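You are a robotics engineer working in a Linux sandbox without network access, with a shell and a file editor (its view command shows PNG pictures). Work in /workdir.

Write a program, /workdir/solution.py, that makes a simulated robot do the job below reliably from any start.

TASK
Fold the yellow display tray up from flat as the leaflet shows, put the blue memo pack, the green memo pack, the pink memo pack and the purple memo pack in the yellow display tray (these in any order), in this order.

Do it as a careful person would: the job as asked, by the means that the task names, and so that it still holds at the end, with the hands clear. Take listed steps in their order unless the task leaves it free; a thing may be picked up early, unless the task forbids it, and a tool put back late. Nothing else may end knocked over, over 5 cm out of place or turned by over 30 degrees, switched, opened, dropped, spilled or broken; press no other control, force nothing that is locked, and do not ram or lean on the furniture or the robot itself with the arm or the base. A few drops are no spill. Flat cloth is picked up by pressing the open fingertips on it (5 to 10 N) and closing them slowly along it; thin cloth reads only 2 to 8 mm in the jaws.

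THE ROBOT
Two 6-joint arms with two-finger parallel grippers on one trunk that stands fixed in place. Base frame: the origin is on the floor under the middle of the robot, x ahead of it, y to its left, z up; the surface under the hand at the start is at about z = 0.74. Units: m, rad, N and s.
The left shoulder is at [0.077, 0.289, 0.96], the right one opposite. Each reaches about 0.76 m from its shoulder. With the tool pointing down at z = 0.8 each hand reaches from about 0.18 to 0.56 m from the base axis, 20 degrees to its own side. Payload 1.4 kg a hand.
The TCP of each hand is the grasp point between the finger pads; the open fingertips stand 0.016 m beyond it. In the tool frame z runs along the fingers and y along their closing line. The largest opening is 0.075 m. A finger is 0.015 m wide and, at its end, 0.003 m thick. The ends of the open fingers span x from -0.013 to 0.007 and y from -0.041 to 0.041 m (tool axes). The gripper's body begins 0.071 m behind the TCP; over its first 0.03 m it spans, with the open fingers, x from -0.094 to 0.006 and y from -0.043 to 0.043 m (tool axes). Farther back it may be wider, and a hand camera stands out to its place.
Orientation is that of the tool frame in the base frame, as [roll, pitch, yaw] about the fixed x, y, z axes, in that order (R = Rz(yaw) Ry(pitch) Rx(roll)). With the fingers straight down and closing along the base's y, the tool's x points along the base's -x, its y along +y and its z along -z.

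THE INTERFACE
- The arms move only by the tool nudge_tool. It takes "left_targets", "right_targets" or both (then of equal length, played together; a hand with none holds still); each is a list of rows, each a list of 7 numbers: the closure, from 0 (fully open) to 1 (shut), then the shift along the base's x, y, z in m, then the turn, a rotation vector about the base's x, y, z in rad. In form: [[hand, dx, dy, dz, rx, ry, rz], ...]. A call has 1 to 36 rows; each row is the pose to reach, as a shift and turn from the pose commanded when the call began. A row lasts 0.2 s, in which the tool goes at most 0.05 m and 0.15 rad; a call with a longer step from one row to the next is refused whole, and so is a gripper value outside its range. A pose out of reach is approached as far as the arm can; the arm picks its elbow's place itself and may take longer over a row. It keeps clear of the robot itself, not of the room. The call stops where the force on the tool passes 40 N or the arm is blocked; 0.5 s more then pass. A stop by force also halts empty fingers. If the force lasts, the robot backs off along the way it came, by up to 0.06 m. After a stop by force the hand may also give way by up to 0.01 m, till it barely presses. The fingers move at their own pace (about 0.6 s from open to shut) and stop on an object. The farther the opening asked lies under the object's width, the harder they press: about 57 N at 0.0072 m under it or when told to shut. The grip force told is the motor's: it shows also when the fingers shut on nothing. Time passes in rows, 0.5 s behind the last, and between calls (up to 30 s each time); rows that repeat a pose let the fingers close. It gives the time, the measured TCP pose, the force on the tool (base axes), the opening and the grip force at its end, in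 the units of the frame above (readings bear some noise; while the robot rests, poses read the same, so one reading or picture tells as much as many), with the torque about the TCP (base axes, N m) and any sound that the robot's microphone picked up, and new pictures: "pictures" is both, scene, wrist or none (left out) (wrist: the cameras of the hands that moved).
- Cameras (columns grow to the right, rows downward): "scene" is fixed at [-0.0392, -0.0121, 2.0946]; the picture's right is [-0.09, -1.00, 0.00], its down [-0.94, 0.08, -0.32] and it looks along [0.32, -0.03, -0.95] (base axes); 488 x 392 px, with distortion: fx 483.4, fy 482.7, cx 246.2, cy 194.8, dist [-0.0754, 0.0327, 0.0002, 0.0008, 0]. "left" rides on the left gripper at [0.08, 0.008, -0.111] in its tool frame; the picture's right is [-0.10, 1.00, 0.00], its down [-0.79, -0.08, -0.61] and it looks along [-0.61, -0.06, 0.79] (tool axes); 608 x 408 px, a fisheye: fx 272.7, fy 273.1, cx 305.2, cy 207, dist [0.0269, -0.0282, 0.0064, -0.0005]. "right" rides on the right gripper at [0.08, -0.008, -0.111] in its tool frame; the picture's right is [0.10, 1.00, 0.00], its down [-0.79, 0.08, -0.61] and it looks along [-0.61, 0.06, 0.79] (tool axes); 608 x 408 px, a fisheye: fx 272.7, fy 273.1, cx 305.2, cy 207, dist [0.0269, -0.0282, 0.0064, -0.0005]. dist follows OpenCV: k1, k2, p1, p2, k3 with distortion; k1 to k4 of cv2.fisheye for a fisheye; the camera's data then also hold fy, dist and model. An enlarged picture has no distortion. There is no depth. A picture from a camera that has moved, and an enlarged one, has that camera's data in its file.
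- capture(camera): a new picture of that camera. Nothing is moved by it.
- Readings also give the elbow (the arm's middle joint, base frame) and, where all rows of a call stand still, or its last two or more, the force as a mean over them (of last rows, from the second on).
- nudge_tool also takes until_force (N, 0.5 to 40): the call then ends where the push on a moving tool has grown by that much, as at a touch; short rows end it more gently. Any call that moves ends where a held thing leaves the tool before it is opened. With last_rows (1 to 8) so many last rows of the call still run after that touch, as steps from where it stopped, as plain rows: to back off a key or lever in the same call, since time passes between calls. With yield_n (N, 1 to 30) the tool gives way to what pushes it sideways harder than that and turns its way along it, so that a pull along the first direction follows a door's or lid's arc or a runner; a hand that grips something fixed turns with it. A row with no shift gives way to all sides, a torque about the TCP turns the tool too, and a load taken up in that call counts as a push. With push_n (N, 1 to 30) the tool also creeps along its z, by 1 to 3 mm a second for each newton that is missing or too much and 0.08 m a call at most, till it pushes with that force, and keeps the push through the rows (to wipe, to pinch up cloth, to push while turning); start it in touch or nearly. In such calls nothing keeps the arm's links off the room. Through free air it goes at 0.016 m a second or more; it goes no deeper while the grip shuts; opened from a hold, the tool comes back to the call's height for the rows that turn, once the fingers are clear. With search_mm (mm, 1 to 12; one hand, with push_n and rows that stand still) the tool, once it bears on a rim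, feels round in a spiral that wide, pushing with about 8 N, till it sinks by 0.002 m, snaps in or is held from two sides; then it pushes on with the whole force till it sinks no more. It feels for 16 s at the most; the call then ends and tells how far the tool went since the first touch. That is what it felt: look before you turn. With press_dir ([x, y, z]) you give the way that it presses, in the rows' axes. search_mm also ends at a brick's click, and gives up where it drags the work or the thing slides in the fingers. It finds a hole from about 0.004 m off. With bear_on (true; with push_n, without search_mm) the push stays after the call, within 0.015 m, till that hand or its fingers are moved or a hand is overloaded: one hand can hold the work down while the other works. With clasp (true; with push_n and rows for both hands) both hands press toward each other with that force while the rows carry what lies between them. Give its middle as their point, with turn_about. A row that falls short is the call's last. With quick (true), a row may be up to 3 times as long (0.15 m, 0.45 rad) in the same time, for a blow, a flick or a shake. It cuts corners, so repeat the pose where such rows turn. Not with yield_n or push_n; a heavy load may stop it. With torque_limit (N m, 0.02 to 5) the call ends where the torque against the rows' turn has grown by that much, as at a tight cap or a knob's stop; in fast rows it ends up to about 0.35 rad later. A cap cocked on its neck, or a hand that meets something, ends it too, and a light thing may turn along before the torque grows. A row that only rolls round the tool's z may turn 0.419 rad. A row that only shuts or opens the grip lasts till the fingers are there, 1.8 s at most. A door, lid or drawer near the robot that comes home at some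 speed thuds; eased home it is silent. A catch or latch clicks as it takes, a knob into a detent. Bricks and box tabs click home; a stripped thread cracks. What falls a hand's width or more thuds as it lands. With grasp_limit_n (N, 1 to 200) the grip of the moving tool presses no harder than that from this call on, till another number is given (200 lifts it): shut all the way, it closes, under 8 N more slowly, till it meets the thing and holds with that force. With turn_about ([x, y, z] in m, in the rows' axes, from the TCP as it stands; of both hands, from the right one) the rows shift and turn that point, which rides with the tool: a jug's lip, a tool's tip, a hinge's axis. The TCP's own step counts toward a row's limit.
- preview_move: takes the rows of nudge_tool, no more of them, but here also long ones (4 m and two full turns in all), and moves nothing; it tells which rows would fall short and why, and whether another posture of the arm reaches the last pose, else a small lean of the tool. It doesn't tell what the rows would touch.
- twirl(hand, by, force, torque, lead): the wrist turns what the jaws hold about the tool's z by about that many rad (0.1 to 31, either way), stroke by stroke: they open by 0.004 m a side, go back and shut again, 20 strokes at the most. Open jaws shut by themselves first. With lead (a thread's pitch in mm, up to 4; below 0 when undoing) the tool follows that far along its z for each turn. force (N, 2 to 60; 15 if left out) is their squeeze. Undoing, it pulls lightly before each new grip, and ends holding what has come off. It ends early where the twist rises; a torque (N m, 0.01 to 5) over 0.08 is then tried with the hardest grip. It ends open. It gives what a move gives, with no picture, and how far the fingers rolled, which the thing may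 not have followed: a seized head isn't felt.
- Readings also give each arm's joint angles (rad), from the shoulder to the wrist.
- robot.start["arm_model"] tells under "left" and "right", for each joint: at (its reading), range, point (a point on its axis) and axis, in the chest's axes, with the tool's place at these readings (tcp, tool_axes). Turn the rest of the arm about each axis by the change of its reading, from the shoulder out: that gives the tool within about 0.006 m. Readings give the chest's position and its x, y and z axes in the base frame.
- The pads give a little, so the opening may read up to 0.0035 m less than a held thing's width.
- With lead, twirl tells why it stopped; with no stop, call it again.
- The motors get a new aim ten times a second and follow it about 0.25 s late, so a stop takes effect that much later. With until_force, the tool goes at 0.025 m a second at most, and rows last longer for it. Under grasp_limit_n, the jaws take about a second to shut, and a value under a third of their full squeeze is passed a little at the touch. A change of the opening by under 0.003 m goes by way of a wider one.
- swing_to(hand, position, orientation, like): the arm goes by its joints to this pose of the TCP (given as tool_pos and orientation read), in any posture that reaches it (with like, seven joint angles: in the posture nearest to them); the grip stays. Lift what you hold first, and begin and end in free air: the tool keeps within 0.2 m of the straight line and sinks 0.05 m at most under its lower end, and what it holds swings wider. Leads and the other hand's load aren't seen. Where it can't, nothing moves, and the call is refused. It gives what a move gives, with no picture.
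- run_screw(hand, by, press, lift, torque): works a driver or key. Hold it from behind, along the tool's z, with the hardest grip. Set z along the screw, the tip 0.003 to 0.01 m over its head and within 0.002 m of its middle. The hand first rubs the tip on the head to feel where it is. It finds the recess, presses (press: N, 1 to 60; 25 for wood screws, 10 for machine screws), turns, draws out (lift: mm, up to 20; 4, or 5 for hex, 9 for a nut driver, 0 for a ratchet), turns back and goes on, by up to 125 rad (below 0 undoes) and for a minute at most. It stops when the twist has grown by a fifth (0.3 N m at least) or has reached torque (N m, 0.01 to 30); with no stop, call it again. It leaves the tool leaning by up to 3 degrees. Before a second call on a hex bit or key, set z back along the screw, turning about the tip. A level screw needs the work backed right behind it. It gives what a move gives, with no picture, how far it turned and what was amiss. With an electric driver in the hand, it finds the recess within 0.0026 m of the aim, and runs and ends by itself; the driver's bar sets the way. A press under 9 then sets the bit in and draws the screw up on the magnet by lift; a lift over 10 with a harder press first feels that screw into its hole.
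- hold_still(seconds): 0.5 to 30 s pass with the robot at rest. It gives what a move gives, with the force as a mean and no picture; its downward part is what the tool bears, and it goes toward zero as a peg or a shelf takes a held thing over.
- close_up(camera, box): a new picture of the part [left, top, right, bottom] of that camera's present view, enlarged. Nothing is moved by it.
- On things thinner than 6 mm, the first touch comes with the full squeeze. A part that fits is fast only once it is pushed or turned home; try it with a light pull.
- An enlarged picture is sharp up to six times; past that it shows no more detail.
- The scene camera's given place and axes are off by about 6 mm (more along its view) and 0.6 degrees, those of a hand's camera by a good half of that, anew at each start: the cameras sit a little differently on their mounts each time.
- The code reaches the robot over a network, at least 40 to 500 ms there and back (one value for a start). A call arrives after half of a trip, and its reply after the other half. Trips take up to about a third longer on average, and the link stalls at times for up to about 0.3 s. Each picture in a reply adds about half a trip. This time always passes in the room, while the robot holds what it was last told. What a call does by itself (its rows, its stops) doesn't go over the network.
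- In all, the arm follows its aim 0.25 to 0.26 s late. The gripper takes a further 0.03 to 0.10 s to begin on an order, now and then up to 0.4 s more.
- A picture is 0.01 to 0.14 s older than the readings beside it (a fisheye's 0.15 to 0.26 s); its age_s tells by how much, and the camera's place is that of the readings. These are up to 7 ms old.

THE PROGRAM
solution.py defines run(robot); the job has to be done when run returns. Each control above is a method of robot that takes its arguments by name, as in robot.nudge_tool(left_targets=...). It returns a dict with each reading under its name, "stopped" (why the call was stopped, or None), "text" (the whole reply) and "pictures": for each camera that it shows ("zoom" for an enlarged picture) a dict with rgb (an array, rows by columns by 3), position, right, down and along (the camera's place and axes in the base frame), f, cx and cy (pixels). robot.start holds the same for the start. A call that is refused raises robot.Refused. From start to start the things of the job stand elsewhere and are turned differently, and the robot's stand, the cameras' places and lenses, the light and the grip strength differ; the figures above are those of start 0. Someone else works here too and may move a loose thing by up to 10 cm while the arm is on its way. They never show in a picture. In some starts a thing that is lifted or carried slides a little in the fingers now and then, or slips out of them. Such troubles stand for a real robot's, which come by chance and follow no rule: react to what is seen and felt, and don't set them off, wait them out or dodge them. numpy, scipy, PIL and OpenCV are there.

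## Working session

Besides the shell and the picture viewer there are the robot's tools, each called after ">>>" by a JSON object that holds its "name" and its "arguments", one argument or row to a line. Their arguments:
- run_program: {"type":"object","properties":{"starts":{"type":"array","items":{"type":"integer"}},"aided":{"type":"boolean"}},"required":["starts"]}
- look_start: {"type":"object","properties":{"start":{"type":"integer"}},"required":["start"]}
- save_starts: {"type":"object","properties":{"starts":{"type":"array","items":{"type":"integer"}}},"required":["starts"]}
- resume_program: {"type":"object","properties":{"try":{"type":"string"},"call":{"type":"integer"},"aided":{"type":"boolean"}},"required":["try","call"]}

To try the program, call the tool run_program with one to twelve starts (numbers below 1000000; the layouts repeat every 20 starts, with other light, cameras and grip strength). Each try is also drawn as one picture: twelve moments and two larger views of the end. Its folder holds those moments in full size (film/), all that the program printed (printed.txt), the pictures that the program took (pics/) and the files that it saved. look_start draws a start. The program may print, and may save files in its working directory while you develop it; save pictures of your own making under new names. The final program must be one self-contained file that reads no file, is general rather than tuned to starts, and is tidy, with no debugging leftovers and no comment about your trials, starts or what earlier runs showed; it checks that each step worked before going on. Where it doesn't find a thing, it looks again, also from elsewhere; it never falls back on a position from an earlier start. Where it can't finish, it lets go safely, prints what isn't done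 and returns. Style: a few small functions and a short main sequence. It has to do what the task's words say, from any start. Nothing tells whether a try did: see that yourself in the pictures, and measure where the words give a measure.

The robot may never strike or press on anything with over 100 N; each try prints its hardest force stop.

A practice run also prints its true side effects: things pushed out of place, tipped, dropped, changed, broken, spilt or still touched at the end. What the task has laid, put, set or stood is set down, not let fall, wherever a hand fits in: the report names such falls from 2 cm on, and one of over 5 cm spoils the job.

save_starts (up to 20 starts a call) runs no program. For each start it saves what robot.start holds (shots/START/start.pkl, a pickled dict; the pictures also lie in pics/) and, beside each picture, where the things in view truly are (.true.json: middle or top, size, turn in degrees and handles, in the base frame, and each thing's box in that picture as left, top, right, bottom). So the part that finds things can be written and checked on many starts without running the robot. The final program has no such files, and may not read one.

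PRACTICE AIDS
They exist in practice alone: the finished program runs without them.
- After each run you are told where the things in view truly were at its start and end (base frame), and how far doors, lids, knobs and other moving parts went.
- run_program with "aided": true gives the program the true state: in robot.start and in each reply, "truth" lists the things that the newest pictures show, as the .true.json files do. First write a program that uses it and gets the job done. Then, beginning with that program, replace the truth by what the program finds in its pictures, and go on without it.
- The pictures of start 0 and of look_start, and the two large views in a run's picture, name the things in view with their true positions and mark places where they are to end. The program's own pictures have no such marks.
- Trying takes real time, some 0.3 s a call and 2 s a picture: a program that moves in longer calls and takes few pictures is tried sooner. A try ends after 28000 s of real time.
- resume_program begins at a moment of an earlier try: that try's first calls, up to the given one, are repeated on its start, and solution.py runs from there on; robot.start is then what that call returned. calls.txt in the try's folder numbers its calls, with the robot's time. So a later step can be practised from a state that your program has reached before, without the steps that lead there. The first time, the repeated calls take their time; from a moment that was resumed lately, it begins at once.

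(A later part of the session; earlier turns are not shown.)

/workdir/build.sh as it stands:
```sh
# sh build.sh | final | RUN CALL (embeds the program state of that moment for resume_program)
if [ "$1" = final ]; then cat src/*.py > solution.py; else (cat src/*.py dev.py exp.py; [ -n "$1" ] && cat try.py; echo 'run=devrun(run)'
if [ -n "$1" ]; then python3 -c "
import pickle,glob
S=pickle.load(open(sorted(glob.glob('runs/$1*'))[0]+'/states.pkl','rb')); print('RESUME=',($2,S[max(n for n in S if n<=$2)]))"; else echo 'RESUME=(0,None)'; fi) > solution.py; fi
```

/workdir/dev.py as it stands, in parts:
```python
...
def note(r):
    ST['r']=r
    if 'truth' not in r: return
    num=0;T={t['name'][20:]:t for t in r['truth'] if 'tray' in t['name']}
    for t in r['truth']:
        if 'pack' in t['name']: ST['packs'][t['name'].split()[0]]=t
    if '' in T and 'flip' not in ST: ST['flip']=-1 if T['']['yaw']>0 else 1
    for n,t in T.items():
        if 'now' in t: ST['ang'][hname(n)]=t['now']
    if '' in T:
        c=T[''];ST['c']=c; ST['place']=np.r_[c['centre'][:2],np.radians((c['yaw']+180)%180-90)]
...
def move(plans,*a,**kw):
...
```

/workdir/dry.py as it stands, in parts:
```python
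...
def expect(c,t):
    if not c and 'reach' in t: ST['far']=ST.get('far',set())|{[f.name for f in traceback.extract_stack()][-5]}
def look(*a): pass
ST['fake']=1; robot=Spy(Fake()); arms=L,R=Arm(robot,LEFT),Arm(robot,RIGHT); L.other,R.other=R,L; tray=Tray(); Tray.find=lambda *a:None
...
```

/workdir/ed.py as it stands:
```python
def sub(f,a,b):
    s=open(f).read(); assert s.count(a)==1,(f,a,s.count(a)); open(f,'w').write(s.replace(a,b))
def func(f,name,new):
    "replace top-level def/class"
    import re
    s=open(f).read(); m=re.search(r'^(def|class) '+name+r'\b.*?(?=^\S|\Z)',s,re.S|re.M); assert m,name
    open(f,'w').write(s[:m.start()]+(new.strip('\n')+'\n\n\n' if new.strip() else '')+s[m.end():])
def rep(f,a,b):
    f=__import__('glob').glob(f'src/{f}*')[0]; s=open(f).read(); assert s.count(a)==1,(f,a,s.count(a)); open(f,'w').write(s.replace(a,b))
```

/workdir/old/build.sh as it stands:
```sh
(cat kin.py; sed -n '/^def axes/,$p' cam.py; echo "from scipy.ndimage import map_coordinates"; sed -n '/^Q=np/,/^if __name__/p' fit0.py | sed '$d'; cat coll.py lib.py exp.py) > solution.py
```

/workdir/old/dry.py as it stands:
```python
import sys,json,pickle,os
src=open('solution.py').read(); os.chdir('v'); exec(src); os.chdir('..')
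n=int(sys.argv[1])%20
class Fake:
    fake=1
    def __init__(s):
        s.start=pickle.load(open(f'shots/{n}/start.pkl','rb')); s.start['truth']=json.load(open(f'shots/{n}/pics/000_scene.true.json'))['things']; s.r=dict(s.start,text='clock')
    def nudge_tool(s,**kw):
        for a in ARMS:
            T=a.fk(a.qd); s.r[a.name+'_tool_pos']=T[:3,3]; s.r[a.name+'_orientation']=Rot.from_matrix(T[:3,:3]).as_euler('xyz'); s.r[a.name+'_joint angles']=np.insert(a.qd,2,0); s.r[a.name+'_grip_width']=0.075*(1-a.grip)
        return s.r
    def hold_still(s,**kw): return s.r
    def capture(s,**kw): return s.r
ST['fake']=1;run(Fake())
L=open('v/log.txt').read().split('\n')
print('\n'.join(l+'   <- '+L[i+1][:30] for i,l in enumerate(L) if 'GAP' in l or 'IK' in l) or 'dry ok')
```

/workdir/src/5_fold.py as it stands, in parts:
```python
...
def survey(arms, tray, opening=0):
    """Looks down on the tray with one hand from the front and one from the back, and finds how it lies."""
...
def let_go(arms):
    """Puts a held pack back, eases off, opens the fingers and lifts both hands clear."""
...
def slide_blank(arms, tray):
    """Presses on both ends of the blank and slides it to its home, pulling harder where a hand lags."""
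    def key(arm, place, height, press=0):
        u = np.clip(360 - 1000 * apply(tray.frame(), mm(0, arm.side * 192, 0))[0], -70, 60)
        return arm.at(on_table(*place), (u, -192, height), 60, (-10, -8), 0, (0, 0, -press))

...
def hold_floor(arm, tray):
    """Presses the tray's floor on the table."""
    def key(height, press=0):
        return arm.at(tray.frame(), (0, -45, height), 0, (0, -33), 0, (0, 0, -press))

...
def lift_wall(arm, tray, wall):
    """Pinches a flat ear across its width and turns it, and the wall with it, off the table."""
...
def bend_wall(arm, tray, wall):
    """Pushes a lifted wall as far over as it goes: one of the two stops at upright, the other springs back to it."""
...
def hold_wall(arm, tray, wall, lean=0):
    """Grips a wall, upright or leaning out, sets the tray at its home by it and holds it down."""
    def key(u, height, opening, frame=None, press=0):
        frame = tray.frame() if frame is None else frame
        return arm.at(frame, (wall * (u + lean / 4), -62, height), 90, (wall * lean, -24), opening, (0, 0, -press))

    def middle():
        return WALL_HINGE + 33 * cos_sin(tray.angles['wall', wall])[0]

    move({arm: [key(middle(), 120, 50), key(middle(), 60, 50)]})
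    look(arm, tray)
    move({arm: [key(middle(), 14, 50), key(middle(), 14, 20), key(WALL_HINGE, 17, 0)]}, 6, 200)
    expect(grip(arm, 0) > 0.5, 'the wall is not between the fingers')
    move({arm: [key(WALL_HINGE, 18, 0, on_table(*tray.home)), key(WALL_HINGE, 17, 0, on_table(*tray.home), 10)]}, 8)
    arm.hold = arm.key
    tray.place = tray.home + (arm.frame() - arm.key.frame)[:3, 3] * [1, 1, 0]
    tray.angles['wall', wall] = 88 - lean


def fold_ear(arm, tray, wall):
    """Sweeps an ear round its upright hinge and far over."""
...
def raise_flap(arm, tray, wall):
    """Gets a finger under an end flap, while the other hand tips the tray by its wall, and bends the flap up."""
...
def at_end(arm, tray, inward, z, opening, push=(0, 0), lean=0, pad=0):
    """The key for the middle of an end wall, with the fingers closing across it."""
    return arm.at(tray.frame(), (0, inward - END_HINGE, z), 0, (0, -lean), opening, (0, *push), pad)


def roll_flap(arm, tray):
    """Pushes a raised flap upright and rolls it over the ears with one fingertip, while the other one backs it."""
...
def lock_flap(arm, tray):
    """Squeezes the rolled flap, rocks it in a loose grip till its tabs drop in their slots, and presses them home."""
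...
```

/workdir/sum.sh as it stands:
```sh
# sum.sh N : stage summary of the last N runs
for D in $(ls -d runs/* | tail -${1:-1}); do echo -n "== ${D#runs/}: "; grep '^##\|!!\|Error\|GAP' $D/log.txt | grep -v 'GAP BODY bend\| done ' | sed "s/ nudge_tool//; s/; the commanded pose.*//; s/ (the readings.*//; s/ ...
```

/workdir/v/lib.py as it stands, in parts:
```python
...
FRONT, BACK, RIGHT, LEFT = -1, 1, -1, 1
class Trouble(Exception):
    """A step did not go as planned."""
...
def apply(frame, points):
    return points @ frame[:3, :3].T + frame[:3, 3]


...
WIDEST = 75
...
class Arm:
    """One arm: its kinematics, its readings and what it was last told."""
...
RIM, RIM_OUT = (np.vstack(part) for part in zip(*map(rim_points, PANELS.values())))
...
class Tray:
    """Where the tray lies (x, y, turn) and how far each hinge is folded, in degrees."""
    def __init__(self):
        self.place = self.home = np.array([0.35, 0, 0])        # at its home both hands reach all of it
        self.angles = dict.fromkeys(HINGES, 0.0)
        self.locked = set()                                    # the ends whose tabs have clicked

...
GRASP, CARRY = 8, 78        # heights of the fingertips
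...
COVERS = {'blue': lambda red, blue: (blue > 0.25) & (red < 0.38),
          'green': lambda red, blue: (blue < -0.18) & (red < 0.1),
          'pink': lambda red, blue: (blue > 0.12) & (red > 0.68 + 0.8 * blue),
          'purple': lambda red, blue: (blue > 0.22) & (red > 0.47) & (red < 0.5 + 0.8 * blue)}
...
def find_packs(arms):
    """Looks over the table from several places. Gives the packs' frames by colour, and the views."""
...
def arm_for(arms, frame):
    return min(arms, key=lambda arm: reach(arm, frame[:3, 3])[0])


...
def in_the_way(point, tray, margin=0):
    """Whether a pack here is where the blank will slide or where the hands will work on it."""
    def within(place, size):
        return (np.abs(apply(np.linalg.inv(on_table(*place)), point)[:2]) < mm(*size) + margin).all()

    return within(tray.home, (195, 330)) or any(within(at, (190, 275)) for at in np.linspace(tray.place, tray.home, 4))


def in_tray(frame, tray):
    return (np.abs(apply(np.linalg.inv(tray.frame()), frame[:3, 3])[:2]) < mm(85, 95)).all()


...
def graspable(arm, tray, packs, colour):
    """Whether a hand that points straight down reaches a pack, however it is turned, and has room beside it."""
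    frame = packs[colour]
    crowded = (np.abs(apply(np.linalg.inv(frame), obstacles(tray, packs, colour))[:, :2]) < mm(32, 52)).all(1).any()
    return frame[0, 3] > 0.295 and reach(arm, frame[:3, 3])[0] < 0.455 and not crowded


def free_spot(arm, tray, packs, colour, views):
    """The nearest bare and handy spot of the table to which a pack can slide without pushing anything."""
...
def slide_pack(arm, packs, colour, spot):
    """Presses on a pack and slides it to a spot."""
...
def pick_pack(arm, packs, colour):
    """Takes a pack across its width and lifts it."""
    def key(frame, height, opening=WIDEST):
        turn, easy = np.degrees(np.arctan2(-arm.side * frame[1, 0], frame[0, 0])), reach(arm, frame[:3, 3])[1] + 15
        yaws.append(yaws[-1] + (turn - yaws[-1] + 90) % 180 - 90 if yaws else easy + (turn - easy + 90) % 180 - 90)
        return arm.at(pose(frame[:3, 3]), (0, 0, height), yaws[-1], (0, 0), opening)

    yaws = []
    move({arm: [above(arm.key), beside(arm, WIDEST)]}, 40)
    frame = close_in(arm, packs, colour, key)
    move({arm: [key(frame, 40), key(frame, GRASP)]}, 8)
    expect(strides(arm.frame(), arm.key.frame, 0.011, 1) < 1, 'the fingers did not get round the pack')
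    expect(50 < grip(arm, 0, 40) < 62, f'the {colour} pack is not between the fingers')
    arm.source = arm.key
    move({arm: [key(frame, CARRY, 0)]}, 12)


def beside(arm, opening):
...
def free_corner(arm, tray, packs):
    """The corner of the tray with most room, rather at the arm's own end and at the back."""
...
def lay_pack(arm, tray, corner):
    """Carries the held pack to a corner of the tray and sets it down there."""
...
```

```bash
cd /workdir && sed -i "s/if 'tray' in t\['name'\]}/if t['name'].startswith('yellow')}/" dev.py && cat > src/7_main.py <<'E'
# ---------------------------------------------------------------- the job

def ensure(job, arms, tray, step, *details, tries=8):
    """Repeats a step, with a fresh look at the tray after each go, till it finds nothing left to do.

    A step gives True only then. After a mishap the arms change places in their list, so that the other one has a
    go where either will do.
    """
    complaint = 'it does not stay so'
    for go in range(tries):
        try:
            if go:
                let_go(arms)
                survey(arms, tray)
            if step(arms, tray, *details):
                return
        except (Trouble, arms[0].robot.Refused) as trouble:
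            complaint = trouble
            arms.reverse()
    raise Trouble(f'{job} ({complaint})')


def worker(arms, end):
    return next(arm for arm in arms if arm.side == end)


def slack_wall(tray):
    """The long wall that needs holding up: the back one, unless the front one leans out farther."""
    return min((BACK, FRONT), key=lambda wall: min(tray.angles['wall', wall], 72))


def blank_found(arms, tray):
    survey(arms, tray, WIDEST)
    for arm in arms:
        look(arm, tray)
    tray.home[0] = np.clip(apply(tray.frame(), RIM)[:, 0].min() + 0.16, 0.36, 0.375)
    return True


def blank_ready(arms, tray):
    """Slides a pack out of the way or the blank to its home, if need be."""
    packs, views = find_packs(arms)
    for colour, frame in sorted(packs.items(), key=lambda item: -abs(item[1][1, 3])):
        if in_the_way(frame[:3, 3], tray):
            arm = arm_for(arms, frame)
            return slide_pack(arm, packs, colour, free_spot(arm, tray, packs, colour, views))
    return (np.abs(tray.place - tray.home) < [0.012, 0.02, 0.06]).all() or slide_blank(arms, tray)


def walls_up(arms, tray):
    angles = {wall: tray.angles['wall', wall] for wall in (FRONT, BACK)}
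    low = [wall for wall, angle in angles.items() if angle < 47 or max(angles.values()) < 75]
    if low and blank_ready(arms, tray):
        hold_floor(arms[1], tray)
        for wall in low:
            if angles[wall] < 15:
                lift_wall(arms[0], tray, wall)
            bend_wall(arms[0], tray, wall)
    return not low


def ears_in(arms, tray, end):
    out = [wall for wall in (FRONT, BACK) if tray.angles['ear', wall, end] < 60]
    arm = worker(arms, end)
    if out:
        hold_wall(arm.other, tray, slack_wall(tray))
    for wall in out:
        fold_ear(arm, tray, wall)
    return not out


def flap_up(arms, tray, end):
    if tray.angles['outer', end] > 33:
        return True
    arm, wall = worker(arms, end), slack_wall(tray)
    hold_wall(arm.other, tray, wall, lean=7)
    raise_flap(arm, tray, wall)


def end_closed(arms, tray, end):
    arm, upright = worker(arms, end), tray.angles['outer', end] > 75
    if upright and end in tray.locked:
        return True
    hold_wall(arm.other, tray, slack_wall(tray))
    move({arm: [at_end(arm, tray, 8, 125, 60)]})
    look(arm, tray)
    if not upright:
        roll_flap(arm, tray)
    lock_flap(arm, tray)


def packs_in(arms, tray):
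    packs, views = find_packs(arms)
    outside = {colour: arm_for(arms, frame) for colour, frame in packs.items() if not in_tray(frame, tray)}
    for colour, arm in outside.items():
        if graspable(arm, tray, packs, colour):
            pick_pack(arm, packs, colour)
            return lay_pack(arm, tray, free_corner(arm, tray, packs))
    for colour, arm in outside.items():
        return slide_pack(arm, packs, colour, free_spot(arm, tray, packs, colour, views))
    expect(len(packs) == len(COVERS), 'a pack is not to be found')
    return True


def run(robot):
    arms = [Arm(robot, LEFT), Arm(robot, RIGHT)]
    arms[0].other, arms[1].other = arms[::-1]
    tray = Tray()
    try:
        ensure('find the blank', arms, tray, blank_found)
        ensure('fold the long walls up', arms, tray, walls_up, tries=20)
        for end in (RIGHT, LEFT):
            ensure('fold the ears in', arms, tray, ears_in, end)
        for end in (LEFT, RIGHT):
            ensure('raise the end walls', arms, tray, flap_up, end)
        for end in (LEFT, RIGHT):
            ensure('roll the end walls over and lock them', arms, tray, end_closed, end)
        ensure('put the packs in the tray', arms, tray, packs_in, tries=16)
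    except Trouble as trouble:
        with suppress(Trouble, robot.Refused):
            let_go(arms)
        print('Not done, nor what comes after it:', trouble)
E
cat > e.py <<'E'
from ed import *
rep('5',"key(middle(), 120, 50)","key(middle(), 100, 50)")
rep('6',"    move({arm: [key(frame, CARRY, 0)]}, 12)\n","    move({arm: [key(frame, CARRY, 0)]}, 12)\n    expect(arm.width > 45, 'the pack slipped out')\n")
rep('3',"        self.place = self.home = np.array([0.35, 0, 0])        # at its home both hands reach all of it\n","        self.place = np.array([0.35, 0, 0])\n        self.home = np.array([0.36, 0, 0])        # where both hands reach all of it\n")
rep('3',"set()                                    #","set()                       #")
E
PYTHONPATH=. python3 e.py; sed -i 's/^def look(\*a): pass/def look(*a): pass\ndef blank_ready(*a): return True/' dry.py; python3 dry.py .39 1; sh build.sh; grep -h "flap_up\|raise_flap" runs/057_start17/log.txt | sed -n 8,14p | cut -c1-220
```

```text
dry ok 
171 raise_flap:707 R[49 -221 48] e[-1 -0 -0] F[0 -0 2] w40.0 T[345 6 -4] z1 t0 fw=76 rfe=77 lfe=81 bw=79 rbe=83 lbe=78 lO=45
173 raise_flap:709 R[48 -219 20] e[-2 2 -0] F[4 -1 -2] w40.0 L[105 70 46] e[-2 3 -1] F[-1 -0 -2] w2.1 T[350 8 -2] z13 t7 fw=76 rfe=77 lfe=81 bw=75 rbe=83 lbe=78 lO=45
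174 raise_flap:710 R[48 -189 30] e[-2 -1 -4] F[3 -1 -4] w40.0 T[351 9 -1] z14 t8 fw=76 rfe=77 lfe=81 rO=3 bw=75 rbe=83 lbe=78 lO=45
175 raise_flap:711 R[53 -67 102] e[3 15 3] F[-5 -3 -0] w40.0 T[345 11 -1] z1 t0 fw=76 rfe=77 lfe=81 bw=82 rbe=83 lbe=79 lO=44
176 raise_flap:712 R[50 -202 133] e[0 1 0] F[0 1 -2] w40.0 T[345 11 -1] z1 t0 fw=76 rfe=77 lfe=80 bw=81 rbe=83 lbe=79 lO=44
## flap_up (-1,) went 176
187 raise_flap:707 R[51 -221 48] e[1 0 -1] F[0 -0 2] w40.0 T[348 5 -3] z1 t0 fw=76 rfe=77 lfe=80 bw=82 rbe=83 lbe=80 lO=43
```

>>> {"name": "run_program", "arguments": {
  "starts": [24,33,37,38,26,29],
  "aided": true
}}

```text
start 24: the program ran to its end; ended at 933 s after 401 calls; force stops 0; side effects: none; picture: runs/059_start24/film.png
truly, at the start (base frame, m): yellow display tray middle [0.376, -0.073, 0.741], turned -107.0 degrees; blue memo pack middle [0.28, 0.207, 0.754], turned -105.0 degrees; yellow display tray inside top [0.379, -0.074, 0.743], turned -107.0 degrees; green memo pack middle [0.465, 0.228, 0.754], turned -39.0 degrees; pink memo pack middle [0.328, -0.466, 0.754], turned -138.0 degrees; purple memo pack middle [0.49, -0.456, 0.754], turned 49.0 degrees; yellow display tray right outer wall middle [0.333, -0.209, 0.741], turned to 0.0 degrees (shut 90.0, open 0.0); yellow display tray right wall top middle [0.325, -0.235, 0.741], turned to 0.0 degrees (shut 90.0, open 0.0); yellow display tray right inner wall middle [0.317, -0.261, 0.741], turned to 0.0 degrees (shut 90.0, open 0.0); yellow display tray front wall middle [0.258, -0.036, 0.741], turned to 0.0 degrees (shut 90.0, open 0.0); yellow display tray left front ear middle [0.307, 0.116, 0.741], turned to 0.0 degrees (shut 90.0, open 0.0); yellow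 display tray right back ear middle [0.445, -0.262, 0.741], turned to 0.0 degrees (shut 90.0, open 0.0); yellow display tray right front ear middle [0.212, -0.19, 0.741], turned to 0.0 degrees (shut 90.0, open 0.0); yellow display tray left outer wall middle [0.418, 0.063, 0.741], turned to 0.0 degrees (shut 90.0, open 0.0); yellow display tray left wall top middle [0.426, 0.089, 0.741], turned to 0.0 degrees (shut 90.0, open 0.0); yellow display tray left inner wall middle [0.434, 0.115, 0.741], turned to 0.0 degrees (shut 90.0, open 0.0)
truly, at the end (base frame, m): yellow display tray middle [0.369, 0.015, 0.741], turned -87.0 degrees; blue memo pack middle [0.409, 0.069, 0.757], turned -177.0 degrees; yellow display tray inside top [0.373, 0.015, 0.743], turned -87.0 degrees; green memo pack middle [0.33, 0.067, 0.757], turned -178.0 degrees; pink memo pack middle [0.33, -0.035, 0.757], turned 3.0 degrees; purple memo pack middle [0.413, -0.036, 0.757], turned -177.0 degrees; yellow display tray left wall top middle [0.364, 0.13, 0.789], turned to 91.3 degrees (shut 90.0, open 0.0); yellow display tray right wall top middle [0.374, -0.1, 0.79], turned to 89.8 degrees (shut 90.0, open 0.0); yellow display tray left back ear middle [0.419, 0.132, 0.766], turned to 89.7 degrees (shut 90.0, open 0.0); yellow display tray left outer wall middle [0.364, 0.133, 0.766], turned to 89.4 degrees (shut 90.0, open 0.0); yellow display tray left inner wall middle [0.364, 0.126, 0.766], turned to 87.9 degrees (shut 90.0, open 0.0); yellow display tray right back ear middle [0.429, -0.098, 0.766], turned to 89.7 degrees (shut 90.0, open 0.0); yellow display tray right outer wall middle [0.374, -0.104, 0.766], turned to 89.4 degrees (shut 90.0, open 0.0); yellow display tray left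 front ear middle [0.308, 0.127, 0.767], turned to 89.7 degrees (shut 90.0, open 0.0); yellow display tray right inner wall middle [0.374, -0.096, 0.766], turned to 89.4 degrees (shut 90.0, open 0.0); yellow display tray right front ear middle [0.318, -0.103, 0.767], turned to 89.7 degrees (shut 90.0, open 0.0)
truly, parts that move: yellow display tray right outer wall turns from 90 (shut) to 0 (open) degrees: 0 at the start, 0 to 91.2 on the way, 89.4 at the end; yellow display tray right wall top turns from 90 (shut) to 0 (open) degrees: 0 at the start, -0.2 to 99 on the way, 89.8 at the end; yellow display tray right inner wall turns from 90 (shut) to 0 (open) degrees: 0 at the start, 0 to 109.1 on the way, 89.4 at the end; yellow display tray front wall turns from 90 (shut) to 0 (open) degrees: 0 at the start, 0 to 135.3 on the way, 86.1 at the end; yellow display tray left front ear turns from 90 (shut) to 0 (open) degrees: 0 at the start, -9.3 to 152.5 on the way, 89.7 at the end; yellow display tray right back ear turns from 90 (shut) to 0 (open) degrees: 0 at the start, 0 to 168 on the way, 89.7 at the end; yellow display tray right front ear turns from 90 (shut) to 0 (open) degrees: 0 at the start, -9.3 to 141.2 on the way, 89.7 at the end; yellow display tray left outer wall turns from 90 (shut) to 0 (open) degrees: 0 at the start, -2.3 to 90.6 on the way, 89.4 at the end

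start 33: the program ran to its end; ended at 750 s after 370 calls; force stops 3, the hardest at 40 N; side effects: none; picture: runs/059_start33/film.png
truly, at the start (base frame, m): yellow display tray middle [0.34, -0.095, 0.741], turned -93.0 degrees; blue memo pack middle [0.216, 0.253, 0.754], turned -63.0 degrees; yellow display tray inside top [0.344, -0.095, 0.743], turned -93.0 degrees; green memo pack middle [0.412, 0.216, 0.754], turned 27.0 degrees; pink memo pack middle [0.252, -0.363, 0.754], turned 63.0 degrees; purple memo pack middle [0.506, -0.39, 0.754], turned 173.0 degrees; yellow display tray right outer wall middle [0.333, -0.237, 0.741], turned to 0.0 degrees (shut 90.0, open 0.0); yellow display tray left front ear middle [0.227, 0.071, 0.741], turned to 0.0 degrees (shut 90.0, open 0.0); yellow display tray right wall top middle [0.331, -0.265, 0.741], turned to 0.0 degrees (shut 90.0, open 0.0); yellow display tray left outer wall middle [0.348, 0.047, 0.741], turned to 0.0 degrees (shut 90.0, open 0.0); yellow display tray right inner wall middle [0.33, -0.292, 0.741], turned to 0.0 degrees (shut 90.0, open 0.0); yellow display tray right back ear middle [0.453, -0.261, 0.741], turned to 0.0 degrees (shut 90.0, open 0.0); yellow display tray left wall top middle [0.349, 0.075, 0.741], turned to 0.0 degrees (shut 90.0, open 0.0); yellow display tray left inner wall middle [0.351, 0.101, 0.741], turned to 0.0 degrees (shut 90.0, open 0.0); yellow display tray front wall middle [0.217, -0.088, 0.741], turned to 0.0 degrees (shut 90.0, open 0.0); yellow display tray back wall middle [0.463, -0.102, 0.741], turned to 0.0 degrees (shut 90.0, open 0.0)
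truly, at the end (base frame, m): yellow display tray middle [0.369, 0.006, 0.741], turned -91.0 degrees; blue memo pack middle [0.32, 0.362, 0.754], turned -63.0 degrees; yellow display tray inside top [0.373, 0.006, 0.743], turned -91.0 degrees; green memo pack middle [0.467, 0.36, 0.754], turned 27.0 degrees; pink memo pack middle [0.332, -0.438, 0.754], turned 56.0 degrees; purple memo pack middle [0.506, -0.39, 0.754], turned 173.0 degrees; yellow display tray front wall middle [0.264, 0.008, 0.765], turned to 76.9 degrees (shut 90.0, open 0.0); yellow display tray left outer wall middle [0.371, 0.148, 0.742], turned to 0.0 degrees (shut 90.0, open 0.0); yellow display tray back wall middle [0.483, 0.004, 0.76], turned to 50.7 degrees (shut 90.0, open 0.0); yellow display tray left wall top middle [0.372, 0.176, 0.742], turned to -0.1 degrees (shut 90.0, open 0.0); yellow display tray left front ear middle [0.266, 0.167, 0.763], turned to -2.1 degrees (shut 90.0, open 0.0); yellow display tray left inner wall middle [0.372, 0.203, 0.742], turned to 0.1 degrees (shut 90.0, open 0.0); yellow display tray left back ear middle [0.485, 0.164, 0.759], turned to 0.3 degrees (shut 90.0, open 0.0); yellow display tray right outer wall middle [0.366, -0.137, 0.742], turned to 0.0 degrees (shut 90.0, open 0.0); yellow display tray right wall top middle [0.366, -0.164, 0.742], turned to -0.1 degrees (shut 90.0, open 0.0); yellow display tray right front ear middle [0.26, -0.152, 0.763], turned to -2.1 degrees (shut 90.0, open 0.0)
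truly, parts that move: yellow display tray right outer wall turns from 90 (shut) to 0 (open) degrees: 0 at the start, 0 to 0.4 on the way, 0 at the end; yellow display tray left front ear turns from 90 (shut) to 0 (open) degrees: 0 at the start, -2.1 to 0.2 on the way, -2.1 at the end; yellow display tray right wall top turns from 90 (shut) to 0 (open) degrees: 0 at the start, -0.4 to 0 on the way, -0.1 at the end; yellow display tray left outer wall turns from 90 (shut) to 0 (open) degrees: 0 at the start, -1.4 to 0.5 on the way, 0 at the end; yellow display tray right inner wall turns from 90 (shut) to 0 (open) degrees: 0 at the start, 0 to 0.5 on the way, 0.1 at the end; yellow display tray right back ear turns from 90 (shut) to 0 (open) degrees: 0 at the start, 0 to 13.3 on the way, 2 at the end; yellow display tray left wall top turns from 90 (shut) to 0 (open) degrees: 0 at the start, -1 to 0.3 on the way, -0.1 at the end; yellow display tray left inner wall turns from 90 (shut) to 0 (open) degrees: 0 at the start, 0 to 0.9 on the way, 0.1 at the end
Not done, nor what comes after it: fold the long walls up (the tray is not where it was)

start 37: the program ran to its end; ended at 979 s after 410 calls; force stops 0; side effects: none; picture: runs/059_start37/film.png
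truly, at the start (base frame, m): yellow display tray middle [0.307, -0.121, 0.741], turned -109.0 degrees; blue memo pack middle [0.265, 0.215, 0.754], turned 46.0 degrees; yellow display tray inside top [0.311, -0.123, 0.743], turned -109.0 degrees; green memo pack middle [0.364, 0.192, 0.754], turned 175.0 degrees; pink memo pack middle [0.236, -0.524, 0.754], turned 124.0 degrees; purple memo pack middle [0.466, -0.488, 0.754], turned -78.0 degrees; yellow display tray left front ear middle [0.244, 0.07, 0.741], turned to 0.0 degrees (shut 90.0, open 0.0); yellow display tray left outer wall middle [0.354, 0.013, 0.741], turned to 0.0 degrees (shut 90.0, open 0.0); yellow display tray left wall top middle [0.363, 0.039, 0.741], turned to 0.0 degrees (shut 90.0, open 0.0); yellow display tray left inner wall middle [0.371, 0.065, 0.741], turned to 0.0 degrees (shut 90.0, open 0.0); yellow display tray front wall middle [0.191, -0.081, 0.741], turned to 0.0 degrees (shut 90.0, open 0.0); yellow display tray right back ear middle [0.37, -0.312, 0.741], turned to 0.0 degrees (shut 90.0, open 0.0); yellow display tray right outer wall middle [0.26, -0.256, 0.741], turned to 0.0 degrees (shut 90.0, open 0.0); yellow display tray right wall top middle [0.252, -0.282, 0.741], turned to 0.0 degrees (shut 90.0, open 0.0); yellow display tray right inner wall middle [0.243, -0.307, 0.741], turned to 0.0 degrees (shut 90.0, open 0.0); yellow display tray left back ear middle [0.474, -0.01, 0.741], turned to 0.0 degrees (shut 90.0, open 0.0)
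truly, at the end (base frame, m): yellow display tray middle [0.354, 0.001, 0.741], turned -89.0 degrees; blue memo pack middle [0.395, 0.057, 0.757], turned 1.0 degrees; yellow display tray inside top [0.358, 0.001, 0.743], turned -89.0 degrees; green memo pack middle [0.311, 0.056, 0.757], turned 1.0 degrees; pink memo pack middle [0.394, -0.051, 0.757], turned -180.0 degrees; purple memo pack middle [0.314, -0.058, 0.757], turned 0.0 degrees; yellow display tray left wall top middle [0.352, 0.116, 0.79], turned to 80.4 degrees (shut 90.0, open 0.0); yellow display tray right wall top middle [0.355, -0.114, 0.789], turned to 94.2 degrees (shut 90.0, open 0.0); yellow display tray right outer wall middle [0.355, -0.118, 0.766], turned to 89.4 degrees (shut 90.0, open 0.0); yellow display tray right back ear middle [0.41, -0.114, 0.765], turned to 89.7 degrees (shut 90.0, open 0.0); yellow display tray left outer wall middle [0.352, 0.119, 0.766], turned to 89.5 degrees (shut 90.0, open 0.0); yellow display tray left back ear middle [0.407, 0.117, 0.765], turned to 89.7 degrees (shut 90.0, open 0.0); yellow display tray left inner wall middle [0.352, 0.112, 0.767], turned to 98.7 degrees (shut 90.0, open 0.0); yellow display tray right inner wall middle [0.355, -0.111, 0.765], turned to 84.9 degrees (shut 90.0, open 0.0); yellow display tray right front ear middle [0.299, -0.115, 0.767], turned to 89.7 degrees (shut 90.0, open 0.0); yellow display tray left front ear middle [0.297, 0.115, 0.767], turned to 89.7 degrees (shut 90.0, open 0.0)
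truly, parts that move: yellow display tray left front ear turns from 90 (shut) to 0 (open) degrees: 0 at the start, -2.5 to 145.5 on the way, 89.7 at the end; yellow display tray left outer wall turns from 90 (shut) to 0 (open) degrees: 0 at the start, 0 to 90.4 on the way, 89.5 at the end; yellow display tray left wall top turns from 90 (shut) to 0 (open) degrees: 0 at the start, -0.4 to 98.9 on the way, 80.4 at the end; yellow display tray left inner wall turns from 90 (shut) to 0 (open) degrees: 0 at the start, -0.1 to 113.6 on the way, 98.7 at the end; yellow display tray front wall turns from 90 (shut) to 0 (open) degrees: 0 at the start, 0 to 129.6 on the way, 86.1 at the end; yellow display tray right back ear turns from 90 (shut) to 0 (open) degrees: 0 at the start, 0 to 159.7 on the way, 89.7 at the end; yellow display tray right outer wall turns from 90 (shut) to 0 (open) degrees: 0 at the start, -0.1 to 91.1 on the way, 89.4 at the end; yellow display tray right wall top turns from 90 (shut) to 0 (open) degrees: 0 at the start, -0.2 to 99.1 on the way, 94.2 at the end

start 38: the program ran to its end; ended at 866 s after 379 calls; force stops 0; side effects: none; picture: runs/059_start38/film.png
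truly, at the start (base frame, m): yellow display tray middle [0.474, -0.104, 0.741], turned -62.0 degrees; blue memo pack middle [0.419, 0.277, 0.754], turned -22.0 degrees; yellow display tray inside top [0.477, -0.102, 0.743], turned -62.0 degrees; green memo pack middle [0.674, 0.278, 0.754], turned 83.0 degrees; pink memo pack middle [0.432, -0.41, 0.754], turned -162.0 degrees; purple memo pack middle [0.586, -0.464, 0.754], turned -151.0 degrees; yellow display tray front wall middle [0.364, -0.161, 0.741], turned to 0.0 degrees (shut 90.0, open 0.0); yellow display tray left front ear middle [0.292, -0.018, 0.741], turned to 0.0 degrees (shut 90.0, open 0.0); yellow display tray left inner wall middle [0.383, 0.071, 0.741], turned to 0.0 degrees (shut 90.0, open 0.0); yellow display tray right front ear middle [0.44, -0.302, 0.741], turned to 0.0 degrees (shut 90.0, open 0.0); yellow display tray left wall top middle [0.395, 0.047, 0.741], turned to 0.0 degrees (shut 90.0, open 0.0); yellow display tray left outer wall middle [0.408, 0.023, 0.741], turned to 0.0 degrees (shut 90.0, open 0.0); yellow display tray right outer wall middle [0.539, -0.23, 0.741], turned to 0.0 degrees (shut 90.0, open 0.0); yellow display tray right wall top middle [0.552, -0.254, 0.741], turned to 0.0 degrees (shut 90.0, open 0.0); yellow display tray right inner wall middle [0.564, -0.278, 0.741], turned to 0.0 degrees (shut 90.0, open 0.0); yellow display tray left back ear middle [0.508, 0.094, 0.741], turned to 0.0 degrees (shut 90.0, open 0.0)
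truly, at the end (base frame, m): yellow display tray middle [0.376, 0.007, 0.741], turned -92.0 degrees; blue memo pack middle [0.426, 0.055, 0.757], turned 179.0 degrees; yellow display tray inside top [0.38, 0.007, 0.743], turned -92.0 degrees; green memo pack middle [0.341, 0.068, 0.757], turned -1.0 degrees; pink memo pack middle [0.418, -0.048, 0.757], turned -1.0 degrees; purple memo pack middle [0.333, -0.048, 0.757], turned -2.0 degrees; yellow display tray left wall top middle [0.38, 0.122, 0.79], turned to 88.2 degrees (shut 90.0, open 0.0); yellow display tray left outer wall middle [0.38, 0.125, 0.766], turned to 89.4 degrees (shut 90.0, open 0.0); yellow display tray right wall top middle [0.373, -0.108, 0.789], turned to 93.8 degrees (shut 90.0, open 0.0); yellow display tray left back ear middle [0.434, 0.12, 0.765], turned to 89.7 degrees (shut 90.0, open 0.0); yellow display tray left inner wall middle [0.38, 0.118, 0.766], turned to 91.0 degrees (shut 90.0, open 0.0); yellow display tray left front ear middle [0.324, 0.124, 0.767], turned to 89.7 degrees (shut 90.0, open 0.0); yellow display tray right outer wall middle [0.373, -0.112, 0.766], turned to 89.4 degrees (shut 90.0, open 0.0); yellow display tray right back ear middle [0.428, -0.11, 0.765], turned to 89.7 degrees (shut 90.0, open 0.0); yellow display tray right inner wall middle [0.373, -0.105, 0.765], turned to 85.3 degrees (shut 90.0, open 0.0); yellow display tray right front ear middle [0.317, -0.107, 0.767], turned to 89.7 degrees (shut 90.0, open 0.0)
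truly, parts that move: yellow display tray front wall turns from 90 (shut) to 0 (open) degrees: 0 at the start, 0 to 135.2 on the way, 86.1 at the end; yellow display tray left front ear turns from 90 (shut) to 0 (open) degrees: 0 at the start, -8.1 to 143.1 on the way, 89.7 at the end; yellow display tray left inner wall turns from 90 (shut) to 0 (open) degrees: 0 at the start, 0 to 109.2 on the way, 91 at the end; yellow display tray right front ear turns from 90 (shut) to 0 (open) degrees: 0 at the start, -8.1 to 152.4 on the way, 89.7 at the end; yellow display tray left wall top turns from 90 (shut) to 0 (open) degrees: 0 at the start, -0.3 to 99.6 on the way, 88.2 at the end; yellow display tray left outer wall turns from 90 (shut) to 0 (open) degrees: 0 at the start, 0 to 90.9 on the way, 89.4 at the end; yellow display tray right outer wall turns from 90 (shut) to 0 (open) degrees: 0 at the start, -0.1 to 91.6 on the way, 89.4 at the end; yellow display tray right wall top turns from 90 (shut) to 0 (open) degrees: 0 at the start, -0.2 to 99.3 on the way, 93.8 at the end

start 26: the program ran to its end; ended at 1173 s after 540 calls; force stops 0; side effects: none; picture: runs/059_start26/film.png
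truly, at the start (base frame, m): yellow display tray middle [0.412, -0.182, 0.741], turned 113.0 degrees; blue memo pack middle [0.422, 0.198, 0.754], turned 139.0 degrees; yellow display tray inside top [0.408, -0.184, 0.743], turned 113.0 degrees; green memo pack middle [0.627, 0.207, 0.754], turned -144.0 degrees; pink memo pack middle [0.508, -0.473, 0.754], turned 4.0 degrees; purple memo pack middle [0.695, -0.434, 0.754], turned 37.0 degrees; yellow display tray right inner wall middle [0.334, -0.002, 0.741], turned to 0.0 degrees (shut 90.0, open 0.0); yellow display tray right wall top middle [0.344, -0.026, 0.741], turned to 0.0 degrees (shut 90.0, open 0.0); yellow display tray right back ear middle [0.237, -0.084, 0.741], turned to 0.0 degrees (shut 90.0, open 0.0); yellow display tray right outer wall middle [0.355, -0.051, 0.741], turned to 0.0 degrees (shut 90.0, open 0.0); yellow display tray right front ear middle [0.46, 0.013, 0.741], turned to 0.0 degrees (shut 90.0, open 0.0); yellow display tray left back ear middle [0.364, -0.377, 0.741], turned to 0.0 degrees (shut 90.0, open 0.0); yellow display tray back wall middle [0.299, -0.231, 0.741], turned to 0.0 degrees (shut 90.0, open 0.0); yellow display tray front wall middle [0.525, -0.133, 0.741], turned to 0.0 degrees (shut 90.0, open 0.0); yellow display tray left inner wall middle [0.49, -0.363, 0.741], turned to 0.0 degrees (shut 90.0, open 0.0); yellow display tray left wall top middle [0.479, -0.338, 0.741], turned to 0.0 degrees (shut 90.0, open 0.0)
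truly, at the end (base frame, m): yellow display tray middle [0.363, 0.009, 0.741], turned 89.0 degrees; blue memo pack middle [0.407, 0.067, 0.757], turned 0.0 degrees; yellow display tray inside top [0.359, 0.01, 0.743], turned 89.0 degrees; green memo pack middle [0.328, 0.068, 0.757], turned -180.0 degrees; pink memo pack middle [0.4, -0.05, 0.757], turned 180.0 degrees; purple memo pack middle [0.32, -0.045, 0.757], turned 180.0 degrees; yellow display tray left wall top middle [0.362, -0.106, 0.789], turned to 94.7 degrees (shut 90.0, open 0.0); yellow display tray left back ear middle [0.306, -0.105, 0.767], turned to 89.7 degrees (shut 90.0, open 0.0); yellow display tray back wall middle [0.263, 0.011, 0.766], turned to 86.1 degrees (shut 90.0, open 0.0); yellow display tray left inner wall middle [0.362, -0.102, 0.765], turned to 84.4 degrees (shut 90.0, open 0.0); yellow display tray left outer wall middle [0.362, -0.109, 0.766], turned to 89.4 degrees (shut 90.0, open 0.0); yellow display tray left front ear middle [0.417, -0.106, 0.765], turned to 89.7 degrees (shut 90.0, open 0.0); yellow display tray front wall middle [0.463, 0.008, 0.766], turned to 88.9 degrees (shut 90.0, open 0.0); yellow display tray right wall top middle [0.364, 0.125, 0.789], turned to 93.0 degrees (shut 90.0, open 0.0); yellow display tray right back ear middle [0.309, 0.125, 0.767], turned to 89.7 degrees (shut 90.0, open 0.0); yellow display tray right inner wall middle [0.364, 0.121, 0.766], turned to 86.2 degrees (shut 90.0, open 0.0)
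truly, parts that move: yellow display tray right inner wall turns from 90 (shut) to 0 (open) degrees: 0 at the start, 0 to 107.4 on the way, 86.2 at the end; yellow display tray right wall top turns from 90 (shut) to 0 (open) degrees: 0 at the start, -0.3 to 98.9 on the way, 93 at the end; yellow display tray right back ear turns from 90 (shut) to 0 (open) degrees: 0 at the start, -9.7 to 142.2 on the way, 89.7 at the end; yellow display tray right outer wall turns from 90 (shut) to 0 (open) degrees: 0 at the start, 0 to 91.1 on the way, 89.4 at the end; yellow display tray right front ear turns from 90 (shut) to 0 (open) degrees: 0 at the start, -0.2 to 160.4 on the way, 89.7 at the end; yellow display tray left back ear turns from 90 (shut) to 0 (open) degrees: 0 at the start, -9.7 to 145.4 on the way, 89.7 at the end; yellow display tray back wall turns from 90 (shut) to 0 (open) degrees: 0 at the start, 0 to 136.9 on the way, 86.1 at the end; yellow display tray front wall turns from 90 (shut) to 0 (open) degrees: 0 at the start, 0 to 109.4 on the way, 88.9 at the end
Not done, nor what comes after it: put the packs in the tray (the green pack is not where it was)

start 29: the program ran to its end; ended at 845 s after 331 calls; force stops 0; side effects: none; picture: runs/059_start29/film.png
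truly, at the start (base frame, m): yellow display tray middle [0.328, 0.114, 0.741], turned -104.0 degrees; blue memo pack middle [0.384, 0.397, 0.754], turned 33.0 degrees; yellow display tray inside top [0.332, 0.113, 0.743], turned -104.0 degrees; green memo pack middle [0.584, 0.328, 0.754], turned -97.0 degrees; pink memo pack middle [0.272, -0.269, 0.754], turned 38.0 degrees; purple memo pack middle [0.489, -0.351, 0.754], turned -175.0 degrees; yellow display tray right wall top middle [0.287, -0.051, 0.741], turned to 0.0 degrees (shut 90.0, open 0.0); yellow display tray right inner wall middle [0.281, -0.078, 0.741], turned to 0.0 degrees (shut 90.0, open 0.0); yellow display tray right outer wall middle [0.294, -0.025, 0.741], turned to 0.0 degrees (shut 90.0, open 0.0); yellow display tray left outer wall middle [0.362, 0.252, 0.741], turned to 0.0 degrees (shut 90.0, open 0.0); yellow display tray right back ear middle [0.408, -0.071, 0.741], turned to 0.0 degrees (shut 90.0, open 0.0); yellow display tray left wall top middle [0.368, 0.279, 0.741], turned to 0.0 degrees (shut 90.0, open 0.0); yellow display tray left inner wall middle [0.374, 0.305, 0.741], turned to 0.0 degrees (shut 90.0, open 0.0); yellow display tray left back ear middle [0.484, 0.24, 0.741], turned to 0.0 degrees (shut 90.0, open 0.0); yellow display tray back wall middle [0.447, 0.084, 0.741], turned to 0.0 degrees (shut 90.0, open 0.0); yellow display tray left front ear middle [0.247, 0.298, 0.741], turned to 0.0 degrees (shut 90.0, open 0.0)
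truly, at the end (base frame, m): yellow display tray middle [0.352, 0.007, 0.741], turned -90.0 degrees; blue memo pack middle [0.393, 0.061, 0.757], turned 0.0 degrees; yellow display tray inside top [0.356, 0.007, 0.743], turned -90.0 degrees; green memo pack middle [0.313, 0.061, 0.757], turned -179.0 degrees; pink memo pack middle [0.39, -0.048, 0.757], turned 180.0 degrees; purple memo pack middle [0.309, -0.05, 0.757], turned 180.0 degrees; yellow display tray left wall top middle [0.351, 0.122, 0.789], turned to 94.4 degrees (shut 90.0, open 0.0); yellow display tray right wall top middle [0.352, -0.109, 0.789], turned to 90.6 degrees (shut 90.0, open 0.0); yellow display tray left back ear middle [0.406, 0.122, 0.766], turned to 89.7 degrees (shut 90.0, open 0.0); yellow display tray left outer wall middle [0.351, 0.125, 0.766], turned to 89.4 degrees (shut 90.0, open 0.0); yellow display tray left inner wall middle [0.351, 0.118, 0.765], turned to 84.8 degrees (shut 90.0, open 0.0); yellow display tray right back ear middle [0.406, -0.108, 0.766], turned to 89.7 degrees (shut 90.0, open 0.0); yellow display tray right outer wall middle [0.352, -0.112, 0.766], turned to 89.4 degrees (shut 90.0, open 0.0); yellow display tray right inner wall middle [0.352, -0.105, 0.766], turned to 88.5 degrees (shut 90.0, open 0.0); yellow display tray left front ear middle [0.296, 0.122, 0.767], turned to 89.7 degrees (shut 90.0, open 0.0); yellow display tray right front ear middle [0.296, -0.109, 0.767], turned to 89.7 degrees (shut 90.0, open 0.0)
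truly, parts that move: yellow display tray right wall top turns from 90 (shut) to 0 (open) degrees: 0 at the start, -0.1 to 99.3 on the way, 90.6 at the end; yellow display tray right inner wall turns from 90 (shut) to 0 (open) degrees: 0 at the start, 0 to 109.7 on the way, 88.5 at the end; yellow display tray right outer wall turns from 90 (shut) to 0 (open) degrees: 0 at the start, 0 to 91.9 on the way, 89.4 at the end; yellow display tray left outer wall turns from 90 (shut) to 0 (open) degrees: 0 at the start, 0 to 91.1 on the way, 89.4 at the end; yellow display tray right back ear turns from 90 (shut) to 0 (open) degrees: 0 at the start, -1.1 to 154.7 on the way, 89.7 at the end; yellow display tray left wall top turns from 90 (shut) to 0 (open) degrees: 0 at the start, -0.5 to 99.7 on the way, 94.4 at the end; yellow display tray left inner wall turns from 90 (shut) to 0 (open) degrees: 0 at the start, 0 to 109.6 on the way, 84.8 at the end; yellow display tray left back ear turns from 90 (shut) to 0 (open) degrees: 0 at the start, -1.1 to 157.1 on the way, 89.7 at the end
```

```bash
cd /workdir && sh sum.sh 6
```

```text
== 059_start24: walls 16;walls 32;walls 48;walls 66;walls 84;walls 146;ears-1 166;ears1 186;flap1 202;flap-1 218;234 ['r6 (left) left;237 cc;end1 240;256 ['r6 (right) left;259 cc;end-1 262;packs 285;packs 308;packs 331;packs 347;367 ['r24 (right) left;T('a hand ran into something');packs 390;
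== 059_start26: walls 16;walls 34;81 ['r14 (left) left;T('the ear slipped');walls 100;walls 138;ears-1 158;ears1 178;flap1 194;flap-1 210;230 cc;end1 231;249 cc;end-1 252;packs 275;T('the green pack is not where it was');T('the green pack is not where it was');T('the green pack is not where it was');T('the green pack is not where it was');T('the green pack is not where it was');T('the green pack is not where it was');T('the green pack is not where it was');T('the green pack is not where it was');T('the green pack is not where it was');packs 436;packs 459;packs 475;packs 499;packs 515;packs 538;
== 059_start29: walls 16;walls 34;walls 96;ears-1 116;ears1 136;flap1 152;flap-1 168;186 cc;end1 189;205 ['r5 (right) left;206 ['r3 (right) left;209 cc;end-1 212;packs 235;packs 258;packs 281;packs 297;packs 320;
== 059_start33: walls 16;walls 32;walls 48;walls 66;T('the ear is not between the fingers');88 ['r2 (left) 40 N;walls 106;138 ['r3 (left) 40 N;152 ['r21 (right) left;T('the ear slipped');183 ['r4 (right) 40 N;walls 194;walls 212;T('the tray is not where it was');T('the tray is not where it was');T('the tray is not where it was');walls 269;T('the ear is not between the fingers');T('the tray is not where it was');T('the tray is not where it was');T('the tray is not where it was');T('the tray is not where it was');T('the tray is not where it was');T('the tray is not where it was');
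== 059_start37: walls 16;walls 32;walls 48;walls 64;walls 82;walls 100;walls 160;ears-1 180;ears1 200;flap1 216;flap-1 232;248 ['r6 (left) left;251 cc;end1 254;272 cc;end-1 275;packs 298;packs 321;packs 337;packs 360;packs 376;packs 399;
== 059_start38: walls 16;walls 32;walls 50;walls 68;walls 130;ears-1 150;ears1 170;flap1 186;flap-1 202;220 cc;end1 223;243 cc;end-1 244;packs 267;packs 290;packs 306;packs 329;packs 345;packs 368;
```

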